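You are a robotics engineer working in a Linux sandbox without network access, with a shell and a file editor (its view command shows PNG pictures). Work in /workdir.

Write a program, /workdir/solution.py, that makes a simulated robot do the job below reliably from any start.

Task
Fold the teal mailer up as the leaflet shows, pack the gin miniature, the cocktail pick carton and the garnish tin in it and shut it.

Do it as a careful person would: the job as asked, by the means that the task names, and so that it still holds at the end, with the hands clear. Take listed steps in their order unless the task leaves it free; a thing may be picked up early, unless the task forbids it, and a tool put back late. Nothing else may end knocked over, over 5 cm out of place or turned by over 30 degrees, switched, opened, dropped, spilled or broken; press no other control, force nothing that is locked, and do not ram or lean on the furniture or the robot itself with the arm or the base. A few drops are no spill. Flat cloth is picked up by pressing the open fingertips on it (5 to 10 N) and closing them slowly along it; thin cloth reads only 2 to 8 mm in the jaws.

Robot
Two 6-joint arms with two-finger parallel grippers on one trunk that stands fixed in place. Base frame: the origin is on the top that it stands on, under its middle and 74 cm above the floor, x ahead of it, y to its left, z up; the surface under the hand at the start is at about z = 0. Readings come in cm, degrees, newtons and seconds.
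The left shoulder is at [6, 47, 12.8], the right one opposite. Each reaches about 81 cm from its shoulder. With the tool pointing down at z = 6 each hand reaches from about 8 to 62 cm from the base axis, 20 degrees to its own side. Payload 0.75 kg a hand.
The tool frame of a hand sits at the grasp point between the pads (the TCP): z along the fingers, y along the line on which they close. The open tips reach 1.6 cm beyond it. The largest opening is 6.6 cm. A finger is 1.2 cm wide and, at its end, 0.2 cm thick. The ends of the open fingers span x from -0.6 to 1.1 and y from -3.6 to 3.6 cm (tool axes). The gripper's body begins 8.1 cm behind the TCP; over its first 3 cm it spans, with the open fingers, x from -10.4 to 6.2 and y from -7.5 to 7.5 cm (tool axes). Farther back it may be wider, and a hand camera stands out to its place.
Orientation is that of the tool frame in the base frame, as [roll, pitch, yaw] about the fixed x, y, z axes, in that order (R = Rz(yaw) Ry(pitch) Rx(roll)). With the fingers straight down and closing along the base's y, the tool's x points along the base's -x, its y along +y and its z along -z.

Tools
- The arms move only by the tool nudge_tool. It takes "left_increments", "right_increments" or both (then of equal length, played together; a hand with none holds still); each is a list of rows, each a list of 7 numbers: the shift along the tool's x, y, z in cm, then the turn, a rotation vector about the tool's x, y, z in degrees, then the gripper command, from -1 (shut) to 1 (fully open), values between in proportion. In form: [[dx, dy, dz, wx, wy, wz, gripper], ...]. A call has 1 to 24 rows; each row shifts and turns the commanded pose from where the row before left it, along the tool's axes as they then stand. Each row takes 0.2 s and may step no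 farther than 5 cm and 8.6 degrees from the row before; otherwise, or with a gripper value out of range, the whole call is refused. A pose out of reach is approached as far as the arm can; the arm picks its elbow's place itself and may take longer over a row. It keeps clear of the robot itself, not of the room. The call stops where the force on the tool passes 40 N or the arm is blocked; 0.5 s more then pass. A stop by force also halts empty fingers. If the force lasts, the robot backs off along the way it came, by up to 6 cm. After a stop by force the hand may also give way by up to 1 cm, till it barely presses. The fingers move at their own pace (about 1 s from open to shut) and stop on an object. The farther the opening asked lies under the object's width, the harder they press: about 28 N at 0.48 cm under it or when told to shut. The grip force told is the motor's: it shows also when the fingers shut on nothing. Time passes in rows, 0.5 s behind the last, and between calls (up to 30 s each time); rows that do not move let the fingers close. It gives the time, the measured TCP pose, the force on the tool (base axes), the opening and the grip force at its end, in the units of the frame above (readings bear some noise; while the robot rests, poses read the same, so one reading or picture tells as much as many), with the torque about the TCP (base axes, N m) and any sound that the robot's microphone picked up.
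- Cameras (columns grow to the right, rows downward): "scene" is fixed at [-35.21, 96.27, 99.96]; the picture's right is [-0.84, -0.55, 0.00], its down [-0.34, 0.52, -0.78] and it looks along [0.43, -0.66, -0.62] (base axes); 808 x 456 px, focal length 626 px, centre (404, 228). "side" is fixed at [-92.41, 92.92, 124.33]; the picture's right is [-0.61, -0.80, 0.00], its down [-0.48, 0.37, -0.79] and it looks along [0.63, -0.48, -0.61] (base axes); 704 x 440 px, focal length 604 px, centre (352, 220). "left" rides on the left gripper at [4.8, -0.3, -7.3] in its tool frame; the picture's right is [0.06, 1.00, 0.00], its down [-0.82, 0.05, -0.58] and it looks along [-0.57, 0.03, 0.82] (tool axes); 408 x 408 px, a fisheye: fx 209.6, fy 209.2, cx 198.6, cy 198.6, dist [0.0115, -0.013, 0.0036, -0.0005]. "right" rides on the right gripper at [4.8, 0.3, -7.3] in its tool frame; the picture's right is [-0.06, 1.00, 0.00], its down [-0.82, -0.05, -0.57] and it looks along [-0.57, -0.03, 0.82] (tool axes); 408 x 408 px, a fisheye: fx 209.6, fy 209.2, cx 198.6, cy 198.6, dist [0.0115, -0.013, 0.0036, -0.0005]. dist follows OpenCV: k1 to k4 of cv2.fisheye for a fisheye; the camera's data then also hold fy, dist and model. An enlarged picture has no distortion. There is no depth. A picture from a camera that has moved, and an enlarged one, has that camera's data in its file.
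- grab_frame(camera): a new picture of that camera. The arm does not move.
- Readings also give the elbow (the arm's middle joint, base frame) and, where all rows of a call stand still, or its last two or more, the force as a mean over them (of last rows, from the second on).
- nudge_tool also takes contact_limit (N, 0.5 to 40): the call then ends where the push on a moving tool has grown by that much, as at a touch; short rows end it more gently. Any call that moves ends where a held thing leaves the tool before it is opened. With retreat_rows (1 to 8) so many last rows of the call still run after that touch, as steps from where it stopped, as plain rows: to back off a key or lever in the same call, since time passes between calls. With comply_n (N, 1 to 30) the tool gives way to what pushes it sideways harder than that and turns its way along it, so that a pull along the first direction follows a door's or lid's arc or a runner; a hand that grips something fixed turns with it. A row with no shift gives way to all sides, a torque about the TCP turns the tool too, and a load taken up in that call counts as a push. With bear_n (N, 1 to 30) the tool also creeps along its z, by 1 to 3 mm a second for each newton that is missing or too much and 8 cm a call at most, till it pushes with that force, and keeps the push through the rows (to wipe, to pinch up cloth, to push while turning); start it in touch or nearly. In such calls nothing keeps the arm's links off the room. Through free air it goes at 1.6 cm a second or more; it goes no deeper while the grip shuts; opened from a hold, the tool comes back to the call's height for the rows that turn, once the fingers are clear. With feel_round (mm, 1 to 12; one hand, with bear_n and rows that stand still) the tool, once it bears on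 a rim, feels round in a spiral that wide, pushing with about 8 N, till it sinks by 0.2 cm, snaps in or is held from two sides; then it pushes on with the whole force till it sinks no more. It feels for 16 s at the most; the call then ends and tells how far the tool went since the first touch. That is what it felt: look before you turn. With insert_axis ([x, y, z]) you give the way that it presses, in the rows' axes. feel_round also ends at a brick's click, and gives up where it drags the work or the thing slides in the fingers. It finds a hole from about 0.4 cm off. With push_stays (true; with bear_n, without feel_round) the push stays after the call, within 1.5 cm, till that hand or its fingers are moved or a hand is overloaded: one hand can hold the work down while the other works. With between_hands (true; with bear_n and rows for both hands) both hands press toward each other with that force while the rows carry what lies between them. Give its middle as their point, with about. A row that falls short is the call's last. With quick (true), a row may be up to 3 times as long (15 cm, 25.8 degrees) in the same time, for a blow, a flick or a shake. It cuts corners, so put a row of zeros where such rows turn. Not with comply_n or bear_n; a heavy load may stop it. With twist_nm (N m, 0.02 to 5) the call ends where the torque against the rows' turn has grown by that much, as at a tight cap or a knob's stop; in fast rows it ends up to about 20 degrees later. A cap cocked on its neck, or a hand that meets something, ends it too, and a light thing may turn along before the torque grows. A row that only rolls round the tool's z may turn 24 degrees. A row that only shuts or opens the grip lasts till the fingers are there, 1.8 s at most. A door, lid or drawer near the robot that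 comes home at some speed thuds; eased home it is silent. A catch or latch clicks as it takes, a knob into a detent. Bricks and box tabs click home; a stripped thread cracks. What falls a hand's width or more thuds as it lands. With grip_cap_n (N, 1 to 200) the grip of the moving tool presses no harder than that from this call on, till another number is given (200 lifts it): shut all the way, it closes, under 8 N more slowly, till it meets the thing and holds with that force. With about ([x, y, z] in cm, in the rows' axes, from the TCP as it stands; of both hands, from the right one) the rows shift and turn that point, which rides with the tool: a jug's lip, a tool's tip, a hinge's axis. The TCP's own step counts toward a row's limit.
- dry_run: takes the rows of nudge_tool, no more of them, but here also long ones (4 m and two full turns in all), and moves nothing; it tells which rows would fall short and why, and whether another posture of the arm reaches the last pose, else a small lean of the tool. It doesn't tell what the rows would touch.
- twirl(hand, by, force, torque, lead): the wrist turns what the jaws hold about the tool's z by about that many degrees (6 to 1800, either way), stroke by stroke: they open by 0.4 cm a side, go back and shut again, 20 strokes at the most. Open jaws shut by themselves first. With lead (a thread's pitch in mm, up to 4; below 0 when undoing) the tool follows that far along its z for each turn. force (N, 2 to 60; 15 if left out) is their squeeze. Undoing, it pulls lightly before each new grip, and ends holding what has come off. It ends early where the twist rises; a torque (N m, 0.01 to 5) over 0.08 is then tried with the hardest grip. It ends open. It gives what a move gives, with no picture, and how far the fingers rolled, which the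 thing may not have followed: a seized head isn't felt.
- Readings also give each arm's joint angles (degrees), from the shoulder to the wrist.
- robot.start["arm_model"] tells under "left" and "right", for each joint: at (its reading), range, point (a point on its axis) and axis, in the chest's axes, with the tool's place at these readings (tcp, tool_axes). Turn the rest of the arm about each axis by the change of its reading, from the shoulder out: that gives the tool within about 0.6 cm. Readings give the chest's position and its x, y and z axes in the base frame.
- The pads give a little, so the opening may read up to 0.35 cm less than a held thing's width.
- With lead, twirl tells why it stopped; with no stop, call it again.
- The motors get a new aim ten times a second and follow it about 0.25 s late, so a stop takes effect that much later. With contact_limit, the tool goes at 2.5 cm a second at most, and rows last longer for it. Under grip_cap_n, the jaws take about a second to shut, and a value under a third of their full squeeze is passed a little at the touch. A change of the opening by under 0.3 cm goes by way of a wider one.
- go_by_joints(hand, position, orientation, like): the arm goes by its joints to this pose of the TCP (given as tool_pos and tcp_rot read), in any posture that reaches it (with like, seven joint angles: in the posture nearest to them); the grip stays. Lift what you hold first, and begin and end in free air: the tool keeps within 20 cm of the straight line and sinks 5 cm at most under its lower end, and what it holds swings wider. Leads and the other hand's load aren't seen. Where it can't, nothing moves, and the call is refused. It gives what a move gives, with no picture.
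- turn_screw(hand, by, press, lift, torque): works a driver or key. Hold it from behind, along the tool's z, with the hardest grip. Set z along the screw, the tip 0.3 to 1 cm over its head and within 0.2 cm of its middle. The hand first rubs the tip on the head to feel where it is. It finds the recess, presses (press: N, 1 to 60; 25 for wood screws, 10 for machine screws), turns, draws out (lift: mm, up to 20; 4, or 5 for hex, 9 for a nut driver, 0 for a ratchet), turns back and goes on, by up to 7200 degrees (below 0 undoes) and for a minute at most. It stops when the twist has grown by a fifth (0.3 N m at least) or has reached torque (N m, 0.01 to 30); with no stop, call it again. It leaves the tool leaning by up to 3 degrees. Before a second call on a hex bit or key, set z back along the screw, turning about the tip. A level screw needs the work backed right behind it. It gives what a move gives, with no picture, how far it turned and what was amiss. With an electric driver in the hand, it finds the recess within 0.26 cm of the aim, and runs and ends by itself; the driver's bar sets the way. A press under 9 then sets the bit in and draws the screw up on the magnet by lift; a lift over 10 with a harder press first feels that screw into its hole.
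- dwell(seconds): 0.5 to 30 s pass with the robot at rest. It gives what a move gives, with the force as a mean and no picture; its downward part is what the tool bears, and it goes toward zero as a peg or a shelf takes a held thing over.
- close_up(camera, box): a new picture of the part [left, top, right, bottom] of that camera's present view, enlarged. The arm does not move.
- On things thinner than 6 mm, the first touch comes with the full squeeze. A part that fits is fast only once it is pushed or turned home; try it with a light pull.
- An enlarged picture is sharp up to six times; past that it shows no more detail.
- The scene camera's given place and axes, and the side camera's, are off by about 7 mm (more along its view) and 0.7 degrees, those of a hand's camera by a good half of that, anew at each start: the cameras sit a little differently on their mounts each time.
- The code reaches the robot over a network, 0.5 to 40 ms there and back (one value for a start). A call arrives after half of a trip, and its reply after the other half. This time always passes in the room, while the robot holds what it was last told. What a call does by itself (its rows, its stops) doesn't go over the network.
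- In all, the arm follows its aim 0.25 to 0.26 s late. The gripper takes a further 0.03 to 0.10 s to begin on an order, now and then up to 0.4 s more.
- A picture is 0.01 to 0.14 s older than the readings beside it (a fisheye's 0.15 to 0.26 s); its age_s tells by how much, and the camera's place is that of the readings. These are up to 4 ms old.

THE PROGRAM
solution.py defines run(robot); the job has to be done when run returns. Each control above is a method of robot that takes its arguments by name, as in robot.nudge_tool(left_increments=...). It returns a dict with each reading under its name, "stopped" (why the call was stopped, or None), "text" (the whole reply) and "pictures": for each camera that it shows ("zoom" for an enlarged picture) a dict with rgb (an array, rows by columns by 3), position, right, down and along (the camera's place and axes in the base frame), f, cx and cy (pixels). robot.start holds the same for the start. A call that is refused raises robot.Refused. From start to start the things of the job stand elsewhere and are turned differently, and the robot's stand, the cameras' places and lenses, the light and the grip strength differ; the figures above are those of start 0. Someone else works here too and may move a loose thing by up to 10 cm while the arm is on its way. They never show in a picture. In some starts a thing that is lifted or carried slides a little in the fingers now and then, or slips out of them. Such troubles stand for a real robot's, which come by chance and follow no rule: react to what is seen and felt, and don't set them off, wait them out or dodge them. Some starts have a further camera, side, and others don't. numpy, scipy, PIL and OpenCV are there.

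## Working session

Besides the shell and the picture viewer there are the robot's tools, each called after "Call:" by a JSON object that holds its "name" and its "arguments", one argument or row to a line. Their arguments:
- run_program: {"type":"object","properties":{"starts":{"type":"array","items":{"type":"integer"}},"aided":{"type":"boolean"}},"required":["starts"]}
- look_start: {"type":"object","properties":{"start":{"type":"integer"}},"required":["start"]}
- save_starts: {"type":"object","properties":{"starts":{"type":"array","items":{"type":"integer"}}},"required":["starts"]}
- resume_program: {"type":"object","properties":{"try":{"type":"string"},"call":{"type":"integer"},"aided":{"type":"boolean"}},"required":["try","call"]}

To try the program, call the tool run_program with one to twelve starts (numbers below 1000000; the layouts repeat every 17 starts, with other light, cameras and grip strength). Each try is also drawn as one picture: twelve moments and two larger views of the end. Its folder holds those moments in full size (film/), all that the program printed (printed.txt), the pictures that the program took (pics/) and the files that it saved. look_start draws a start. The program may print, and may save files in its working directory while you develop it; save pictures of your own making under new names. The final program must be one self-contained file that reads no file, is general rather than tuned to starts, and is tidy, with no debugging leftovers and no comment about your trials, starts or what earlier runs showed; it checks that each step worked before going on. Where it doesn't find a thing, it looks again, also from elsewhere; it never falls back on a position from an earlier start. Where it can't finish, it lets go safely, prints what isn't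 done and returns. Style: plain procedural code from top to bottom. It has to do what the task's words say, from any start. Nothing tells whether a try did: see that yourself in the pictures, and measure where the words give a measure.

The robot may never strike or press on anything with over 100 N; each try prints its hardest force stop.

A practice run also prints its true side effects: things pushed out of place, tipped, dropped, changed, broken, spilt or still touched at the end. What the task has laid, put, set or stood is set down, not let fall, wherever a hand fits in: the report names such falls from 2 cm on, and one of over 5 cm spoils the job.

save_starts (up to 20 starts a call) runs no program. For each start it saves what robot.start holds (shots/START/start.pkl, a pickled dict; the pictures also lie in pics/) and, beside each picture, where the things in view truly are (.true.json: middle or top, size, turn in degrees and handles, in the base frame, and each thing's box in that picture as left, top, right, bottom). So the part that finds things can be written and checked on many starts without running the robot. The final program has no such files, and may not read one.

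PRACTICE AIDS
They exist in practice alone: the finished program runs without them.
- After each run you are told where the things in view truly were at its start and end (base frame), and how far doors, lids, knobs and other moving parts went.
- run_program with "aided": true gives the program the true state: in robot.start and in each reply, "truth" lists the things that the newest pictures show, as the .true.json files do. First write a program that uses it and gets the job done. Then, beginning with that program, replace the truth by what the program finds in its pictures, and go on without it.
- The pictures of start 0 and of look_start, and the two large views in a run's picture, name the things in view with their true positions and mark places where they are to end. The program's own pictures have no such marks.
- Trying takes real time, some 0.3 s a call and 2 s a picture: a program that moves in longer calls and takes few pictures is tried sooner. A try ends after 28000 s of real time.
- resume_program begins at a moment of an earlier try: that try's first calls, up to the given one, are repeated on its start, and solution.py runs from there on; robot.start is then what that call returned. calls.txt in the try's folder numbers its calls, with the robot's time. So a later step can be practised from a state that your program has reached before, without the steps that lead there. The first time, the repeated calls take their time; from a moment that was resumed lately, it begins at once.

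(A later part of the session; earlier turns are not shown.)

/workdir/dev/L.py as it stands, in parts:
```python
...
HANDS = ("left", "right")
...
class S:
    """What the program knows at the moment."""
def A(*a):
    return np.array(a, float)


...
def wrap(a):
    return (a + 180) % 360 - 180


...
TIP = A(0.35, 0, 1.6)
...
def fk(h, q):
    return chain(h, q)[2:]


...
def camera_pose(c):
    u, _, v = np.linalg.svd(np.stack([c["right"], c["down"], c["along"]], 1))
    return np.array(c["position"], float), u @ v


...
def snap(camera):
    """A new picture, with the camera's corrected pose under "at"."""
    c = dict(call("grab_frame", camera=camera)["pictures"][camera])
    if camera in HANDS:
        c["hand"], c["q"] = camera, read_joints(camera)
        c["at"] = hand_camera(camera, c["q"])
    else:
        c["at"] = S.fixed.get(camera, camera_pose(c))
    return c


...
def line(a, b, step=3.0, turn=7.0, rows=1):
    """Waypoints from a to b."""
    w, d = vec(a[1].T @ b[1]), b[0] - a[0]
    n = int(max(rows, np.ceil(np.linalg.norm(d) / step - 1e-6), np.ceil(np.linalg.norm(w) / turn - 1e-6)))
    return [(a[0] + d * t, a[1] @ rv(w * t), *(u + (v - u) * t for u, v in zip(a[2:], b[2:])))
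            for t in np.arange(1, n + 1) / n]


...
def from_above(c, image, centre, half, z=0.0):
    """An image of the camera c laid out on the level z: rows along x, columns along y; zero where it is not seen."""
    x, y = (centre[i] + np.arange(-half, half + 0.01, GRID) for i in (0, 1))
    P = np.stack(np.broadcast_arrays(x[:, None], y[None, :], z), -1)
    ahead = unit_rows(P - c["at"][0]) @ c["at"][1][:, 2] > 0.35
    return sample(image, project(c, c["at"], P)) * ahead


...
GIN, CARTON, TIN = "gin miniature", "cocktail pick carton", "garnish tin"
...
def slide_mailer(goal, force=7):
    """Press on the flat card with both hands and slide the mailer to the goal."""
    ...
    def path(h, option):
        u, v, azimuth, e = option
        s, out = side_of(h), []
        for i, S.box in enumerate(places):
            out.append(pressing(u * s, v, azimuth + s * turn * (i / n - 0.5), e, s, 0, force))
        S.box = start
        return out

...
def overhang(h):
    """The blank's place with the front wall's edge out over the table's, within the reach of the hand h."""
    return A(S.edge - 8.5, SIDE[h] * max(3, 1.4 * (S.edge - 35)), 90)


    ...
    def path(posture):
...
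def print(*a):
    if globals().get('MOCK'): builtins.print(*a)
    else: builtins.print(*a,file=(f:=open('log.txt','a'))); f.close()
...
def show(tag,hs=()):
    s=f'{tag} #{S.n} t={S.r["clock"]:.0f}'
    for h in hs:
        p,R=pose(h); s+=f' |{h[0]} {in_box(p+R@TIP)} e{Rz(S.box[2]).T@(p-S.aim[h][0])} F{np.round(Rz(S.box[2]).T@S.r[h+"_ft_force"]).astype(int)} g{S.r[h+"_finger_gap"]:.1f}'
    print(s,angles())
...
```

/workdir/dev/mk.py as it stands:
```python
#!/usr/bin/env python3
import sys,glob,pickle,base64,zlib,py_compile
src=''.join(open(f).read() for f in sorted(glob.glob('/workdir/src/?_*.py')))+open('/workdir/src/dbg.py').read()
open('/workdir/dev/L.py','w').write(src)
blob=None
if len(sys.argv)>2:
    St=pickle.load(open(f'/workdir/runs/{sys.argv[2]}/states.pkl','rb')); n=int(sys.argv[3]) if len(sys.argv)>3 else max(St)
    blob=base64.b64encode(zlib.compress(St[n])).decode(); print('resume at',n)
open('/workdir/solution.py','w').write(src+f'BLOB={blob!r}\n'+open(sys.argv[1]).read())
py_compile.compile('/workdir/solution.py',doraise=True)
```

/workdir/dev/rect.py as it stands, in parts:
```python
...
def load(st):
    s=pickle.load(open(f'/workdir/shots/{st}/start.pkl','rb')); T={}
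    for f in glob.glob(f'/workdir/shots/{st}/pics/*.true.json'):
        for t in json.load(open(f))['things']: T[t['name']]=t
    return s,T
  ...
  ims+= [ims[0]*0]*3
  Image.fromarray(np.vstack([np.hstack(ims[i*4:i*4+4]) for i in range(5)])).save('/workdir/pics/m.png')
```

```bash
cd /workdir; sed -n '83,85p;106,108p' runs/060_start9/calls.txt | cut -c1-400; cat > dev/t2.py <<'EOF'
import sys; sys.path.insert(0,'/workdir/dev')
from L import *
import pickle; from builtins import print
for run,ns in (('060_start9',(83,84,106,107,129,130,131)),('060_start12',(64,65,92,93))):
  St=pickle.load(open(f'/workdir/runs/{run}/states.pkl','rb')); LG=dict(pickle.load(open(f'/workdir/runs/{run}/log.pkl','rb')))
  for n in ns:
    for k,v in pickle.loads(St[n]).items(): setattr(S,k,v)
    for h in HANDS:
        s,q,F=LG[n][h]; p,R=fk(h,q+S.offset[h])
        print(run,n,h,'tip',(p+R@TIP).round(1),'z',R[:,2].round(2),'q',q.round(),'F',F[:3].round(), 'box',S.box.round())
EOF
python3 dev/t2.py; grep -n "passed its limit" runs/060_start9/printed.txt | head -3
```

```text
83 110.6 s nudge_tool
84 112.6 s nudge_tool
85 114.0 s nudge_tool
106 145.0 s nudge_tool
107 146.7 s nudge_tool
108 148.0 s nudge_tool
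060_start9 83 left tip [15.9 14.7  0.5] z [ 0.04 -0.2  -0.98] q [-72.   3. 130.  -4.  35.   5.] F [ 1. -2.  4.] box [ 24.  -0. 117.]
060_start9 83 right tip [ 31.2 -15.5   0.5] z [-0.09  0.41 -0.91] q [ 40.  14. 117.  35.  44. -88.] F [1. 1. 4.] box [ 24.  -0. 117.]
060_start9 84 left tip [20.  14.4  0.3] z [ 0.04 -0.21 -0.98] q [-65.   6. 127.  -7.  35.  15.] F [ 4. -6.  5.] box [ 24.  -0. 117.]
060_start9 84 right tip [ 30.8 -17.7   0.5] z [-0.09  0.42 -0.91] q [ 38.  12. 122.  36.  43. -93.] F [-5. -5.  1.] box [ 24.  -0. 117.]
060_start9 106 left tip [19.6 14.2  0.6] z [ 0.06 -0.41 -0.91] q [-63.   1. 137. -25.  20.  36.] F [ 0. -1.  4.] box [ 25.  -2. 110.]
060_start9 106 right tip [ 31.2 -17.6   0.7] z [-0.07  0.42 -0.91] q [ 38.  11. 122.  36.  42. -89.] F [1. 1. 3.] box [ 25.  -2. 110.]
060_start9 107 left tip [20.6 14.   0.5] z [ 0.06 -0.42 -0.9 ] q [-61.   2. 136. -28.  20.  42.] F [ 2. -3.  0.] box [ 25.  -2. 110.]
060_start9 107 right tip [ 31.  -18.3   0.5] z [-0.07  0.42 -0.9 ] q [ 37.  11. 123.  37.  42. -91.] F [-6. -4.  0.] box [ 25.  -2. 110.]
060_start9 129 left tip [19.8 13.9  0.8] z [ 0.06 -0.41 -0.91] q [-63.   1. 136. -25.  21.  36.] F [ 0. -1.  6.] box [ 25.  -2. 109.]
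060_start9 129 right tip [ 31.  -18.3   0.6] z [-0.07  0.42 -0.91] q [ 37.  11. 123.  36.  42. -90.] F [2. 1. 3.] box [ 25.  -2. 109.]
060_start9 130 left tip [29.7 12.9  0.4] z [ 0.06 -0.42 -0.9 ] q [-48.  11. 122. -32.  28.  55.] F [-10.   6.  11.] box [30. -4. 88.]
060_start9 130 right tip [ 29.  -21.    0.3] z [-0.06  0.42 -0.91] q [ 35.   6. 130.  38.  40. -95.] F [7. 5. 5.] box [30. -4. 88.]
060_start9 131 left tip [29.8 13.2  5. ] z [ 0.06 -0.41 -0.91] q [-48.   6. 119. -26.  36.  48.] F [-1.  2. -5.] box [30. -4. 88.]
060_start9 131 right tip [ 28.9 -20.8   5.3] z [-0.06  0.42 -0.9 ] q [ 36.  -1. 127.  32.  48. -85.] F [-0. -2. -5.] box [30. -4. 88.]
060_start12 64 left tip [12.5 12.3  0.6] z [ 0.06 -0.41 -0.91] q [-79.   1. 137.  -3.  17.   4.] F [ 0. -2.  4.] box [ 18.  -4. 108.]
060_start12 64 right tip [ 23.1 -20.2   0.6] z [-0.07  0.42 -0.91] q [ 43.  -0. 138.  43.  32. -84.] F [0. 1. 4.] box [ 18.  -4. 108.]
060_start12 65 left tip [15.1 12.7  0.4] z [ 0.06 -0.42 -0.91] q [-73.   2. 137. -12.  17.  19.] F [ 2. -3.  1.] box [ 18.  -4. 108.]
060_start12 65 right tip [ 23.  -20.4   0.3] z [-0.06  0.42 -0.91] q [ 43.  -0. 139.  44.  31. -86.] F [-1.  0.  2.] box [ 18.  -4. 108.]
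060_start12 92 left tip [14.  12.5  0.8] z [ 0.06 -0.41 -0.91] q [-75.   1. 137.  -9.  17.  14.] F [ 1. -0.  3.] box [ 19.  -4. 105.]
060_start12 92 right tip [ 22.8 -20.2   0.7] z [-0.06  0.43 -0.9 ] q [ 44.  -1. 139.  44.  32. -84.] F [1. 0. 4.] box [ 19.  -4. 105.]
060_start12 93 left tip [23.2 14.   0.5] z [ 0.05 -0.42 -0.9 ] q [-56.   5. 132. -29.  22.  50.] F [-9.  6. 14.] box [23. -3. 89.]
060_start12 93 right tip [ 22.8 -19.9   0.3] z [-0.05  0.42 -0.91] q [ 45.  -0. 139.  43.  30. -82.] F [-4. -9.  6.] box [23. -3. 89.]
```

```bash
cd /workdir; cat > dev/x2.py <<'EOF'
def main():
    global play
    _play=play
    def slow(paths,**o):
        n=len(paths.get('left',[]))
        if len(paths)==2 and n>9:
            for i in range(0,n,2):
                try: _play({h:p[i:i+2] for h,p in paths.items()},**o)
                except GiveUp: print(S.r['text'][:700]); raise
                show('s',HANDS)
        else: _play(paths,**o)
    play=slow
    S.holder=None
    off=A(*(overhang('right') - S.box)[:2], wrap(90 - S.box[2]))
    slide_mailer(S.box+1.08*off)
EOF
python3 dev/mk.py dev/x2.py 060_start9 80
```

```text
resume at 80
```

Call:
{"name": "resume_program", "arguments": {
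  "try": "060_start9",
  "call": 80,
  "aided": true
}}

```text
start 9: the program ran to its end; ended at 118 s after 10 calls; force stops 0; side effects: none; picture: runs/063_start9/film.png
truly, at the start (base frame, cm): teal mailer middle [23.1, -0.4, 0.1], turned 117.0 degrees; gin miniature middle [18.9, -25.9, 1.0], turned -165.0 degrees; teal mailer inside top [22.7, -0.6, 0.2], turned 117.0 degrees; cocktail pick carton middle [1.8, 19.8, 0.9], turned 39.0 degrees; garnish tin middle [16.2, 33.3, 0.9], turned 33.0 degrees; teal mailer front wall middle [30.2, 3.3, 0.1], turned to 0.0 degrees (shut 90.0, open 0.0); teal mailer left front ear middle [35.0, -6.3, 0.1], turned to -0.0 degrees (shut 90.0, open 0.0); teal mailer left outer wall middle [28.2, -10.5, 0.1], turned to -0.0 degrees (shut 90.0, open 0.0); teal mailer left wall top middle [29.5, -13.1, 0.1], turned to 0.0 degrees (shut 90.0, open 0.0); teal mailer back wall middle [15.9, -4.0, 0.1], turned to -0.0 degrees (shut 90.0, open 0.0); teal mailer left back ear middle [20.9, -13.5, 0.1], turned to 0.0 degrees (shut 90.0, open 0.0); teal mailer left inner wall middle [30.8, -15.6, 0.1], turned to 0.0 degrees (shut 90.0, open 0.0); teal mailer right front ear middle [25.3, 12.7, 0.1], turned to -0.0 degrees (shut 90.0, open 0.0); teal mailer right outer wall middle [18.0, 9.7, 0.1], turned to -0.0 degrees (shut 90.0, open 0.0); teal mailer right wall top middle [16.6, 12.3, 0.1], turned to 0.0 degrees (shut 90.0, open 0.0); teal mailer right back ear middle [11.2, 5.6, 0.1], turned to 0.0 degrees (shut 90.0, open 0.0)
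truly, at the end (base frame, cm): teal mailer middle [28.3, -4.0, 0.1], turned 94.0 degrees; gin miniature middle [15.2, -30.0, 1.0], turned -135.0 degrees; teal mailer inside top [27.9, -4.0, 0.2], turned 94.0 degrees; cocktail pick carton middle [1.5, 22.1, 0.9], turned 9.0 degrees; garnish tin middle [16.2, 33.3, 0.9], turned 33.0 degrees; teal mailer left inner wall middle [29.4, -21.1, 0.1], turned to 0.1 degrees (shut 90.0, open 0.0); teal mailer right inner wall middle [27.2, 13.1, 0.1], turned to 0.1 degrees (shut 90.0, open 0.0); teal mailer right wall top middle [27.3, 10.2, 0.1], turned to -0.1 degrees (shut 90.0, open 0.0); teal mailer left wall top middle [29.2, -18.2, 0.1], turned to -0.1 degrees (shut 90.0, open 0.0); teal mailer right outer wall middle [27.5, 7.3, 0.1], turned to -0.0 degrees (shut 90.0, open 0.0); teal mailer left outer wall middle [29.0, -15.3, 0.1], turned to -0.0 degrees (shut 90.0, open 0.0); teal mailer right front ear middle [35.4, 7.2, 0.1], turned to 0.1 degrees (shut 90.0, open 0.0); teal mailer left back ear middle [21.1, -15.2, 0.1], turned to 0.1 degrees (shut 90.0, open 0.0); teal mailer left front ear middle [36.8, -14.1, 0.1], turned to 0.0 degrees (shut 90.0, open 0.0); teal mailer right back ear middle [19.7, 6.1, 0.1], turned to 0.1 degrees (shut 90.0, open 0.0); teal mailer left lid wing middle [12.8, -14.8, 0.1], turned to 0.1 degrees (shut 90.0, open 0.0)
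truly, parts that move: teal mailer front wall turns from 90 (shut) to 0 (open) degrees: 0 at the start, 0 to 0 on the way, 0 at the end; teal mailer left front ear turns from 90 (shut) to 0 (open) degrees: -0 at the start, -0 to -0 on the way, 0 at the end; teal mailer left outer wall turns from 90 (shut) to 0 (open) degrees: -0 at the start, -0.1 to -0 on the way, -0 at the end; teal mailer left wall top turns from 90 (shut) to 0 (open) degrees: 0 at the start, -0.1 to 0 on the way, -0.1 at the end; teal mailer back wall turns from 90 (shut) to 0 (open) degrees: -0 at the start, -0 to -0 on the way, -0 at the end; teal mailer left back ear turns from 90 (shut) to 0 (open) degrees: 0 at the start, 0 to 0.1 on the way, 0.1 at the end; teal mailer left inner wall turns from 90 (shut) to 0 (open) degrees: 0 at the start, 0 to 0.2 on the way, 0.1 at the end; teal mailer right front ear turns from 90 (shut) to 0 (open) degrees: -0 at the start, -0 to 0.1 on the way, 0.1 at the end
```

```bash
cd /workdir; cat runs/063_start9/log.txt
```

```text
s #84 t=112 |l [16.95  0.12  0.31] e[-0.04  0.12  0.09] F[ 5  0 31] g0.0 |r [-17.     0.19   0.3 ] e[ 0.    0.18 -0.03] F[-2  4 15] g0.0  M[23.1, -0.4, 0.1]y117t0
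s #85 t=112 |l [16.28 -1.05  0.34] e[-0.01  0.32  0.13] F[ 9  4 12] g0.0 |r [-17.59   0.51   0.32] e[ 0.08 -0.05 -0.01] F[ 2 -8  4] g0.0  M[23.7, -0.7, 0.1]y115t0
s #86 t=114 |l [14.63 -3.67  0.35] e[-0.05  0.41  0.13] F[10  5  9] g0.0 |r [-18.74   1.57   0.31] e[ 0.07 -0.12 -0.02] F[ 3 -9  6] g0.0  M[24.8, -1.6, 0.1]y110t0
s #87 t=114 |l [12.93 -6.34  0.3 ] e[0.06 0.42 0.08] F[11  6 14] g0.0 |r [-19.67   2.78   0.32] e[ 0.08 -0.01 -0.02] F[ 1 -9  5] g0.0  M[25.9, -2.4, 0.1]y105t0
s #88 t=115 |l [10.89 -8.98  0.28] e[0.04 0.4  0.06] F[12  5 13] g0.0 |r [-20.48   3.91   0.33] e[0.   0.08 0.  ] F[ 1 -9  4] g0.0  M[27.0, -3.3, 0.1]y99t0
s #89 t=116 |l [  8.57 -11.6    0.24] e[-0.04  0.32  0.03] F[13  7 14] g0.0 |r [-21.02   4.87   0.29] e[-0.01  0.11 -0.04] F[ 0 -8  4] g0.0  M[28.2, -4.1, 0.1]y94t0
```

```bash
cd /workdir; grep -v "shapes\|  search" runs/060_start15/log.txt | cut -c1-250 | sed -n '1,32p'; echo ...; grep -v "shapes\|  search" runs/060_start15/log.txt | cut -c1-200 | tail -42 | head -34
```

```text
edge 36.75 68.02789 [22.71 24.86 92.59] ['scene', 'side']
found gin 0.69 [ 23.95 -24.   260.48] [24.6, -23.8, 1.0]
found coc 1.0 [ 13.   60.3 110. ] [12.7, 60.5, 0.9]
found gar 0.99 [25.8 55.   0. ] [25.6, 55.1, 0.9]
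lifter left [28.25  3.   90.  ] ['gin miniature']
  gin 0.71 [ 24.45 -23.85 257.04] [24.6, -23.8, 1.0]
  gin 0.41 [ 24.45 -23.85 255.04] [24.6, -23.8, 1.0]
  gin 0.64 [ 24.36 -24.   256.56] [24.6, -23.8, 1.0]
  gin 0.47 [ 24.45 -23.81 256.  ] [24.6, -23.8, 1.0]
  gin 0.76 [ 23.9  -30.   196.56] [24.1, -30.0, 1.0]
STEP the front wall left 68
   71 left hand out of reach, approached as far as the arm can: row 2 (row 2: the arm would meet the robot's body; short by 0.4 cm and 0.0 degrees)
   72 left hand out of reach, approached as far as the arm can: row 1 (row 1: the arm would meet the robot's body; short by 0.5 cm and 0.0 degrees)
  FAILED 74 the left arm finds no clear way ['lift_front_edge:1151', 'place_blank:1138', 'travel:762']  M[22.9, 23.5, 0.1]y92t0
check {'front': 0} #91 t=118  M[22.9, 23.5, 0.1]y92t0
STEP the front wall left 97
   98 left hand out of reach, approached as far as the arm can: row 9 (row 9: the arm would meet the robot's body; short by 2.7 cm and 1.0 degrees)
   99 right hand out of reach, approached as far as the arm can: row 11 (row 11: the arm is stretched; short by 3.5 cm and 2.0 degrees)
slid [18.93 15.2  50.07]  M[22.9, 23.5, 0.1]y92t0
   110 right hand out of reach, approached as far as the arm can: row 10 (row 10: the arm is stretched; short by 1.6 cm and 2.0 degrees)
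  FAILED 113 the left arm finds no clear way ['lift_front_edge:1151', 'place_blank:1138', 'travel:762']  M[21.5, 15.9, 0.1]y92t0
   119 right hand out of reach, approached as far as the arm can: row 9 (row 9: joint 5 at its end (1 is at the shoulder); short by 1.8 cm and 1.0 degrees)
check {'front': 0} #129 t=178  M[21.5, 15.9, 0.1]y92t0
STEP the front wall left 138
   139 left hand out of reach, approached as far as the arm can: row 10 (row 10: the arm would meet the robot's body; short by 1.3 cm and 1.0 degrees)
  FAILED 143 the left arm finds no clear way ['lift_front_edge:1151', 'place_blank:1138', 'travel:762']  M[21.5, 15.9, 0.1]y92t0
   154 left hand out of reach, approached as far as the arm can: row 24 (row 24: the arm would meet the robot's body; short by 0.3 cm and 4.0 degrees)
   155 left hand out of reach, approached as far as the arm can: row 1 (row 1: the arm would meet the robot's body; short by 0.8 cm and 6.0 degrees)
check {'front': 0} #159 t=217  M[21.5, 15.9, 0.1]y92t0
STEP the front wall left 166
   167 left hand out of reach, approached as far as the arm can: row 9 (row 9: the arm would meet the robot's body; short by 2.2 cm and 2.0 degrees)
  FAILED 171 the left arm finds no clear way ['lift_front_edge:1151', 'place_blank:1138', 'travel:762']  M[21.5, 15.9, 0.1]y92t0
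...
packed gin 0.67 [-2.8   0.15  0.  ] [0.2, 2.2]
  coc 0.98 [ 12.65  60.8  111.04] [12.7, 60.5, 0.9]
drawn out #710 t=1033 |l [46.32 -0.61  6.69] e[ 0.02 -0.15 -0.26] F[ 0 -1 -6] g0.0 L=-76 lw=-24 rw=-4 M[25.5, -0.2, 0.1]y90t0
  coc 0.96 [ 17.66  56.45 105.92] [17.0, 56.0, 0.9]
  coc 0.98 [ 16.96  56.2  110.  ] [17.0, 56.0, 0.9]
drawn out #720 t=1053 |l [46.36 -0.81  6.55] e[ 0.05 -0.34 -0.4 ] F[ 0 -1 -6] g0.0 L=-76 lw=-24 rw=-4 M[25.5, -0.2, 0.1]y90t0
  coc 0.96 [ 18.    55.9  106.96] [17.6, 55.5, 0.9]
  coc 0.98 [ 17.66  55.7  108.  ] [17.6, 55.5, 0.9]
drawn out #731 t=1073 |l [46.34 -0.29  6.66] e[ 0.03  0.17 -0.28] F[ 0  1 -4] g0.0 L=-76 lw=-24 rw=-4 M[25.5, -0.2, 0.1]y90t0
  coc 0.94 [ 20.8   52.9  107.04] [20.4, 52.6, 0.9]
  coc 0.97 [ 20.5  52.8 106. ] [20.4, 52.6, 0.9]
drawn out #742 t=1092 |l [44.39 -0.55  6.79] e[ 0.09 -0.06 -0.15] F[ 0  0 -5] g0.0 L=-76 lw=-24 rw=-4 M[25.5, -0.2, 0.1]y90t0
  coc 0.94 [ 21.    52.85 106.  ] [20.5, 52.6, 0.9]
  coc 0.97 [ 20.6  52.8 106. ] [20.5, 52.6, 0.9]
drawn out #753 t=1111 |l [44.25 -0.63  6.83] e[-0.05 -0.15 -0.12] F[ 0 -1 -6] g0.0 L=-76 lw=-24 rw=-4 M[25.5, -0.2, 0.1]y90t0
  coc 0.95 [ 22.6  50.7 106. ] [22.2, 50.5, 0.9]
  coc 0.97 [ 22.3  50.6 106. ] [22.2, 50.5, 0.9]
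drawn out #763 t=1128 |l [46.36 -2.5   6.81] e[ 0.05 -0.04 -0.14] F[-1  0 -5] g0.0 L=-76 lw=-24 rw=-4 M[25.5, -0.2, 0.1]y90t0
  coc 0.93 [ 22.5  50.6 108. ] [22.2, 50.4, 0.9]
  coc 0.96 [ 22.3   50.5  105.52] [22.2, 50.4, 0.9]
drawn out #773 t=1144 |l [46.25 -2.5   6.85] e[-0.07 -0.03 -0.1 ] F[ 0  0 -5] g0.0 L=-76 lw=-24 rw=-4 M[25.5, -0.2, 0.1]y90t0
  coc 0.93 [ 22.6  50.7 108. ] [22.2, 50.4, 0.9]
  coc 0.96 [ 22.3   50.5  107.44] [22.2, 50.4, 0.9]
drawn out #783 t=1160 |l [46.28 -2.54  6.91] e[-0.03 -0.07 -0.04] F[-1  0 -5] g0.0 L=-76 lw=-24 rw=-4 M[25.5, -0.2, 0.1]y90t0
  coc 0.95 [ 22.8   50.45 107.04] [22.5, 50.2, 0.9]
Traceback (most recent call last):
  File "solution.py", line 1959, in run
    main()
    ~~~~^^
  File "solution.py", line 2013, in main
    pack_all()
    ~~~~~~~~^^
  File "solution.py", line 1890, in pack_all
    pack(CARTON, -3.0 * s, FLOOR)
```

```bash
cd /workdir; cat > dev/t3.py <<'EOF'
import sys; sys.path.insert(0,'/workdir/dev')
from L import *
import pickle,json,glob; from builtins import print
ims=[]
for n in (15,12,4,0,7,1):
    st=pickle.load(open(f'/workdir/shots/{n}/start.pkl','rb'))
    c=dict(st['pictures']['scene']); c['at']=camera_pose(c)
    im=np.stack([from_above(c,np.float32(c['rgb'][...,k]),(20,0),90) for k in range(3)],-1).astype(np.uint8)[::-1,::-1]
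    im=np.ascontiguousarray(im[60:300])
    for y in (-80,-60,-40,40,60,80): cv2.line(im,(180-2*y,0),(180-2*y,8),(255,0,0),1)
    cv2.putText(im,str(n),(5,230),0,0.7,(255,0,0),2)
    ims.append(im)
cv2.imwrite('/workdir/pics/m.png',np.vstack([np.hstack(ims[:3]),np.hstack(ims[3:])])[...,::-1])
for n in range(17):
    T={}
    for f in glob.glob(f'/workdir/shots/{n}/pics/*.true.json'):
        d=json.load(open(f)); d=d if isinstance(d,list) else d.get('things',d)
        for t in d: T[t['name']]=t
    o=[]
    for k in ('teal mailer',GIN,CARTON,TIN):
        if k in T:
            p=T[k]['centre']; o.append(f"{k[:3]} {p[0]:.0f},{p[1]:.0f} y{T[k].get('yaw',0):.0f} r{np.hypot(p[0]-6,abs(p[1])-47):.0f}")
    print(n,' | '.join(o),[k for k in T if 'mailer' not in k and k not in (GIN,CARTON,TIN)])
EOF
python3 dev/t3.py
```

```text
0 tea 16,-13 y-91 r35 | gin 2,22 y-172 r25 | coc 26,-45 y-161 r20 | gar 26,-34 y-36 r24 []
1 tea 11,-20 y-71 r27 | gin 3,15 y-138 r33 | coc 23,-37 y16 r20 | gar 24,-52 y48 r18 ['leaflet']
2 tea 17,1 y55 r47 | gin 5,-32 y-175 r15 | coc 18,31 y-178 r20 | gar 24,20 y-40 r33 []
3 tea 26,8 y99 r44 | gin 5,-26 y116 r21 | coc 13,31 y-95 r17 | gar 26,35 y-164 r24 []
4 tea 32,6 y90 r49 | gin 30,-28 y151 r30 | coc 35,28 y-45 r35 | gar 8,34 y-108 r13 []
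5 tea 26,6 y99 r46 | gin 28,-27 y42 r30 | coc 8,22 y-11 r25 | gar 18,37 y-39 r16 []
6 tea 23,3 y109 r47 | gin 11,-24 y2 r23 | coc 5,20 y-161 r27 | gar 27,31 y-58 r26 []
7 tea 28,11 y118 r42 | gin 15,-28 y159 r21 | coc 28,42 y16 r23 | gar 30,32 y86 r28 []
8 tea 18,6 y113 r43 | gin 32,-27 y-173 r33 | coc 18,34 y-169 r18 | gar 22,43 y-150 r17 []
9 tea 23,-0 y117 r50 | gin 19,-26 y-165 r25 | coc 2,20 y39 r28 | gar 16,33 y33 r17 []
10 tea 20,10 y123 r40 | gin 28,-25 y-53 r31 | coc 19,35 y-68 r17 | gar 31,34 y39 r28 []
11 tea 22,-4 y90 r46 | gin 4,-25 y-37 r22 | coc 5,30 y106 r18 | gar 20,25 y-96 r26 []
12 tea 18,-4 y109 r45 | gin 4,-31 y-63 r16 | coc 25,20 y121 r33 | gar 8,32 y-118 r15 []
13 tea 25,5 y84 r46 | gin 3,-22 y25 r25 | coc 25,30 y19 r25 | gar 12,34 y100 r14 []
14 tea 25,5 y60 r46 | gin 18,-26 y13 r24 | coc 27,38 y-133 r23 | gar 14,35 y-170 r14 []
15 tea 23,25 y93 r27 | gin 25,-24 y168 r30 | coc 13,60 y-68 r15 | gar 26,55 y76 r21 []
16 tea 22,6 y108 r44 | gin 10,-25 y82 r23 | coc 15,22 y10 r26 | gar 3,22 y111 r25 []
```

View /workdir/pics/m.png

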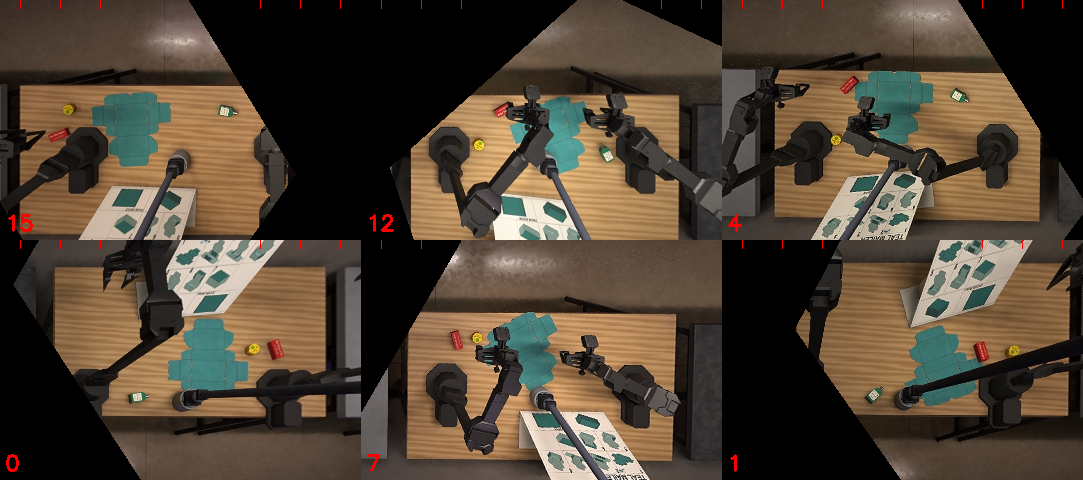

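```bash
cd /workdir; grep -v "shapes\|  search" runs/060_start15/log.txt | cut -c1-200 | sed -n '33,125p' | grep -E "check|FAIL|STOP|slid|reach" | cut -c1-170; grep -v "shapes\|  search" runs/060_start4/log.txt | cut -c1-200 | sed -n '4,20p'
```

```text
check {'front': 0} #187 t=258  M[21.5, 15.9, 0.1]y92t0
   195 left hand out of reach, approached as far as the arm can: row 10 (row 10: the arm would meet the robot's body; short by 1.1 cm and 1.0 degrees)
slid [26.97  5.6  89.45]  M[26.8, 5.9, 0.1]y90t0
slid [28.2   3.47 88.9 ]  M[28.1, 3.7, 0.1]y90t0
check ok #233 t=333 F=14 rbe=1 rt=1 rw=1 M[27.1, 2.3, 0.1]y86t0
  FAILED 241 the left arm finds no posture for the next move ['push_front_over:1188', 'approach:1124', 'choose:1978', 'choose:702'] F=14 rbe=1 rt=1 rw=1 M[27.0, 1.8, 0.1]
check {'front': 22, ('front ear', 1): 0, ('front ear', -1): 0} #257 t=367 F=14 rbe=1 rt=1 rw=1 M[27.0, 1.7, 0.1]y86t0
check ok #286 t=417 F=96 lfe=-42 rfe=-42 rbe=1 rt=1 M[26.7, 1.0, 0.1]y86t0
  STOP 287 row 7 (right hand): the force on the tool passed its limit at 40 N (the re
  FAILED 287 a hand met something in its way ['fold_back:1274', 'take_front_wall:1215', 'approach:1125', 'travel:766'] F=96 lfe=-42 rfe=-42 rbe=1 rt=1 rw=1 M[26.7, 1.0, 0
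check {'back': 0, 'lid': 0, ('back ear', 1): 0, ('back ear', -1): 0} #306 t=442 F=96 lfe=-42 rfe=-42 rbe=1 rt=1 rw=1 M[26.7, 1.0, 0.1]y86t0
check ok #352 t=519 F=90 B=94 L=-47 lfe=-42 rfe=-42 rbe=-47 rt=1 rw=2 M[26.3, -0.7, 0.1]y91t0
check ok #371 t=554 F=90 B=85 L=-54 lfe=-42 lbe=-47 lt=1 rfe=-42 rbe=99 rw=-3 M[26.2, -0.7, 0.1]y91t0
check ok #385 t=582 F=90 B=85 L=-54 lfe=-42 lbe=-47 rfe=96 rbe=99 rw=-3 M[26.2, -0.7, 0.1]y91t0
  FAILED 394 the front wall was missed ['fold_back_ear:1331', 'hold_wall:1238', 'take_front_wall:1220'] F=90 B=85 lfe=-42 rfe=96 rbe=99 rt=1 M[26.2, -0.7, 0.1]y90t0
check {('back ear', -1): -80} #408 t=613 F=90 B=85 L=-54 lfe=-42 lbe=-47 rw=-3 M[26.2, -0.7, 0.1]y90t0
  STOP 429 row 15 (right hand): the force on the tool passed its limit at 40 N (the r
  FAILED 429 a hand met something in its way ['fold_back_ear:1347', 'play:608'] F=87 B=92 L=-121 lbe=-32 lw=3 rfe=96 rbe=99 rt=1 M[28.2, -1.7, 0.1]y102t0
  STOP 433 row 2 (right hand): the held thing left the tool; the commanded pose is no
check {('back ear', -1): -45} #444 t=660 F=87 B=84 L=-80 T=15 lfe=-41 lbe=-38 lw=2 rbe=99 M[28.0, -4.5, 0.1]y102t0
  FAILED 457 the front wall was missed ['fold_back_ear:1331', 'hold_wall:1238', 'take_front_wall:1220'] F=90 B=84 L=-80 lfe=-41 rfe=94 rbe=98 rw=-4 M[28.1, -4.3, 0.1]y102
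check {('back ear', -1): -45} #469 t=692 F=90 B=84 L=-80 T=15 lfe=-41 lbe=-38 lw=2 rbe=98 M[28.1, -4.3, 0.1]y102t0
check ok #496 t=737 F=91 B=85 L=-79 lfe=-42 lbe=99 lw=-24 rfe=94 rbe=98 M[26.0, 0.2, 0.1]y91t0
check ok #510 t=764 F=90 B=85 L=-79 lfe=96 lbe=99 lw=-24 rfe=94 rbe=98 M[25.8, 0.2, 0.1]y90t0
check ok #525 t=788 F=91 B=85 lfe=96 lbe=99 lt=38 li=1 rfe=94 rbe=98 ro=1 rt=1 ri=1 M[26.0, 0.1, 0.1]y89t0
check ok #539 t=808 F=91 B=85 lfe=90 lo=90 lt=79 li=100 rfe=94 rbe=98 ro=1 rt=1 ri=1 M[26.1, 0.4, 0.1]y88t0
  FAILED 539 the right arm finds no posture for the next move ['click_tabs:1426', 'approach:1124', 'choose:1978', 'choose:702'] F=91 B=85 lfe=90 lo=90 lt=79 li=100 rfe=94
check ok #557 t=832 F=91 B=85 L=-78 T=15 lbe=90 lo=90 lt=79 li=100 lw=-24 rbe=98 rw=-4 M[25.9, 0.2, 0.1]y89t0
check ok #582 t=861 F=91 B=85 L=-78 T=15 lbe=90 lo=90 lt=88 li=91 lw=-24 rbe=98 rw=-4 M[25.9, 0.2, 0.1]y89t0
check ok #613 t=902 F=91 B=85 lbe=90 lo=90 lt=88 li=91 rfe=94 rbe=98 rt=38 ri=1 rw=-4 M[25.4, -0.3, 0.1]y89t0
check ok #627 t=923 F=90 B=86 lbe=90 lo=90 lt=88 li=91 rfe=90 ro=90 rt=81 ri=99 rw=-4 M[25.3, -0.3, 0.1]y89t0
  FAILED 627 the left arm finds no posture for the next move ['click_tabs:1426', 'approach:1124', 'choose:1978', 'choose:702'] F=90 B=86 lbe=90 lo=90 lt=88 li=91 rfe=90 r
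check ok #645 t=947 F=90 B=86 L=-76 T=15 lbe=90 lt=88 li=91 ro=90 rt=81 ri=99 rw=-4 M[25.5, -0.3, 0.1]y90t0
check ok #670 t=977 F=90 B=86 L=-76 T=15 lbe=90 lt=88 li=91 ro=90 rt=88 ri=91 rw=-4 M[25.5, -0.2, 0.1]y90t0
found gar 1.0 [ 8.2  33.85  0.  ] [7.7, 33.7, 0.9]
lifter left [34.25 10.85 90.  ] ['gin miniature', 'cocktail pick carton']
  coc 0.96 [ 35.85  27.7  134.96] [35.3, 27.5, 1.0]
  coc 0.96 [ 35.95  27.65 134.96] [35.3, 27.5, 1.0]
  coc 0.98 [ 33.95  35.95 165.04] [33.5, 35.8, 0.9]
  gin 0.74 [ 30.8 -28.1 240. ] [30.1, -28.4, 1.0]
  gin 0.62 [ 30.8  -28.2  239.52] [30.1, -28.4, 1.0]
  gin 0.81 [ 30.1 -29.9 210. ] [29.3, -30.2, 1.0]
STEP the front wall left 79
slid [34.24 10.7  90.4 ]  M[33.6, 10.5, 0.1]y90t0
check ok #108 t=145 F=19 M[33.6, 10.5, 0.1]y90t0
STEP the front wall left 108
over #118 t=162 |l [5.12 1.32 3.53] e[ 0.13 -0.41  0.81] F[ 0 -5 22] g6.4 |r [-6.02  2.65  0.49] e[-0.07  0.02  0.05] F[ 2 -2 19] g0.0 F=148 lfe=-18 rfe=-18 M[33.5, 10.5, 0.1]y91t0
check ok #126 t=178 F=96 lfe=-41 rfe=-41 M[33.5, 10.5, 0.1]y91t0
STEP the back wall left 126
why None 0 0 None
  FAILED 126 the right arm finds no posture for the next move ['fold_back:1274', 'take_front_wall:1215', 'approach:1124', 'choose:1978'] F=96 lfe=-41 rfe=-41 M[33.5, 10.5, 0.1]y91t0
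```

```bash
cd /workdir; cat > dev/t2.py <<'EOF'
import sys; sys.path.insert(0,'/workdir/dev')
from L import *
import pickle; from builtins import print
run=sys.argv[1]
St=pickle.load(open(f'/workdir/runs/{run}/states.pkl','rb')); LG=dict(pickle.load(open(f'/workdir/runs/{run}/log.pkl','rb')))
for n in map(int,sys.argv[2:]):
    for k,v in pickle.loads(St[n]).items(): setattr(S,k,v)
    for h in HANDS:
        s,q,F=LG[n][h]; p,R=fk(h,q+S.offset[h])
        print(n,h,'tip',(p+R@TIP).round(1),'z',R[:,2].round(2),'q',q.round(),'F',F[:3].round(), 'box',S.box.round())
EOF
python3 dev/t2.py 060_start15 286 287 288; sed -n 286,289p runs/060_start15/calls.txt
```

```text
286 left tip [24.8  8.7 18.2] z [-0.04 -0.47 -0.88] q [ -55.   -3.  105.  -21.   58. -134.] F [-4.  4. -3.] box [27.  0. 85.]
286 right tip [23.9  1.7  5.4] z [-0.11  0.63 -0.77] q [ 60.  20. 104.  50.  32. -77.] F [-1.  1. -5.] box [27.  0. 85.]
287 left tip [27.3 10.2 18. ] z [ 0.01 -0.45 -0.89] q [ -52.   -3.  104.  -19.   58. -139.] F [ 1. -0.  1.] box [27.  0. 85.]
287 right tip [32.7  7.9  6.9] z [ 0.04  0.54 -0.84] q [ 59.  34.  72.  21.  44. -40.] F [5. 8. 2.] box [27.  0. 85.]
288 left tip [27.3 10.2 18. ] z [ 0.01 -0.45 -0.89] q [ -52.   -3.  104.  -19.   58. -139.] F [-1.  2. -1.] box [27.  0. 85.]
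288 right tip [32.6  7.8  6.8] z [ 0.04  0.53 -0.84] q [ 59.  35.  72.  21.  44. -40.] F [4. 4. 1.] box [27.  0. 85.]
286 417.4 s grab_frame
287 419.8 s nudge_tool
288 420.8 s nudge_tool
289 421.7 s nudge_tool
```

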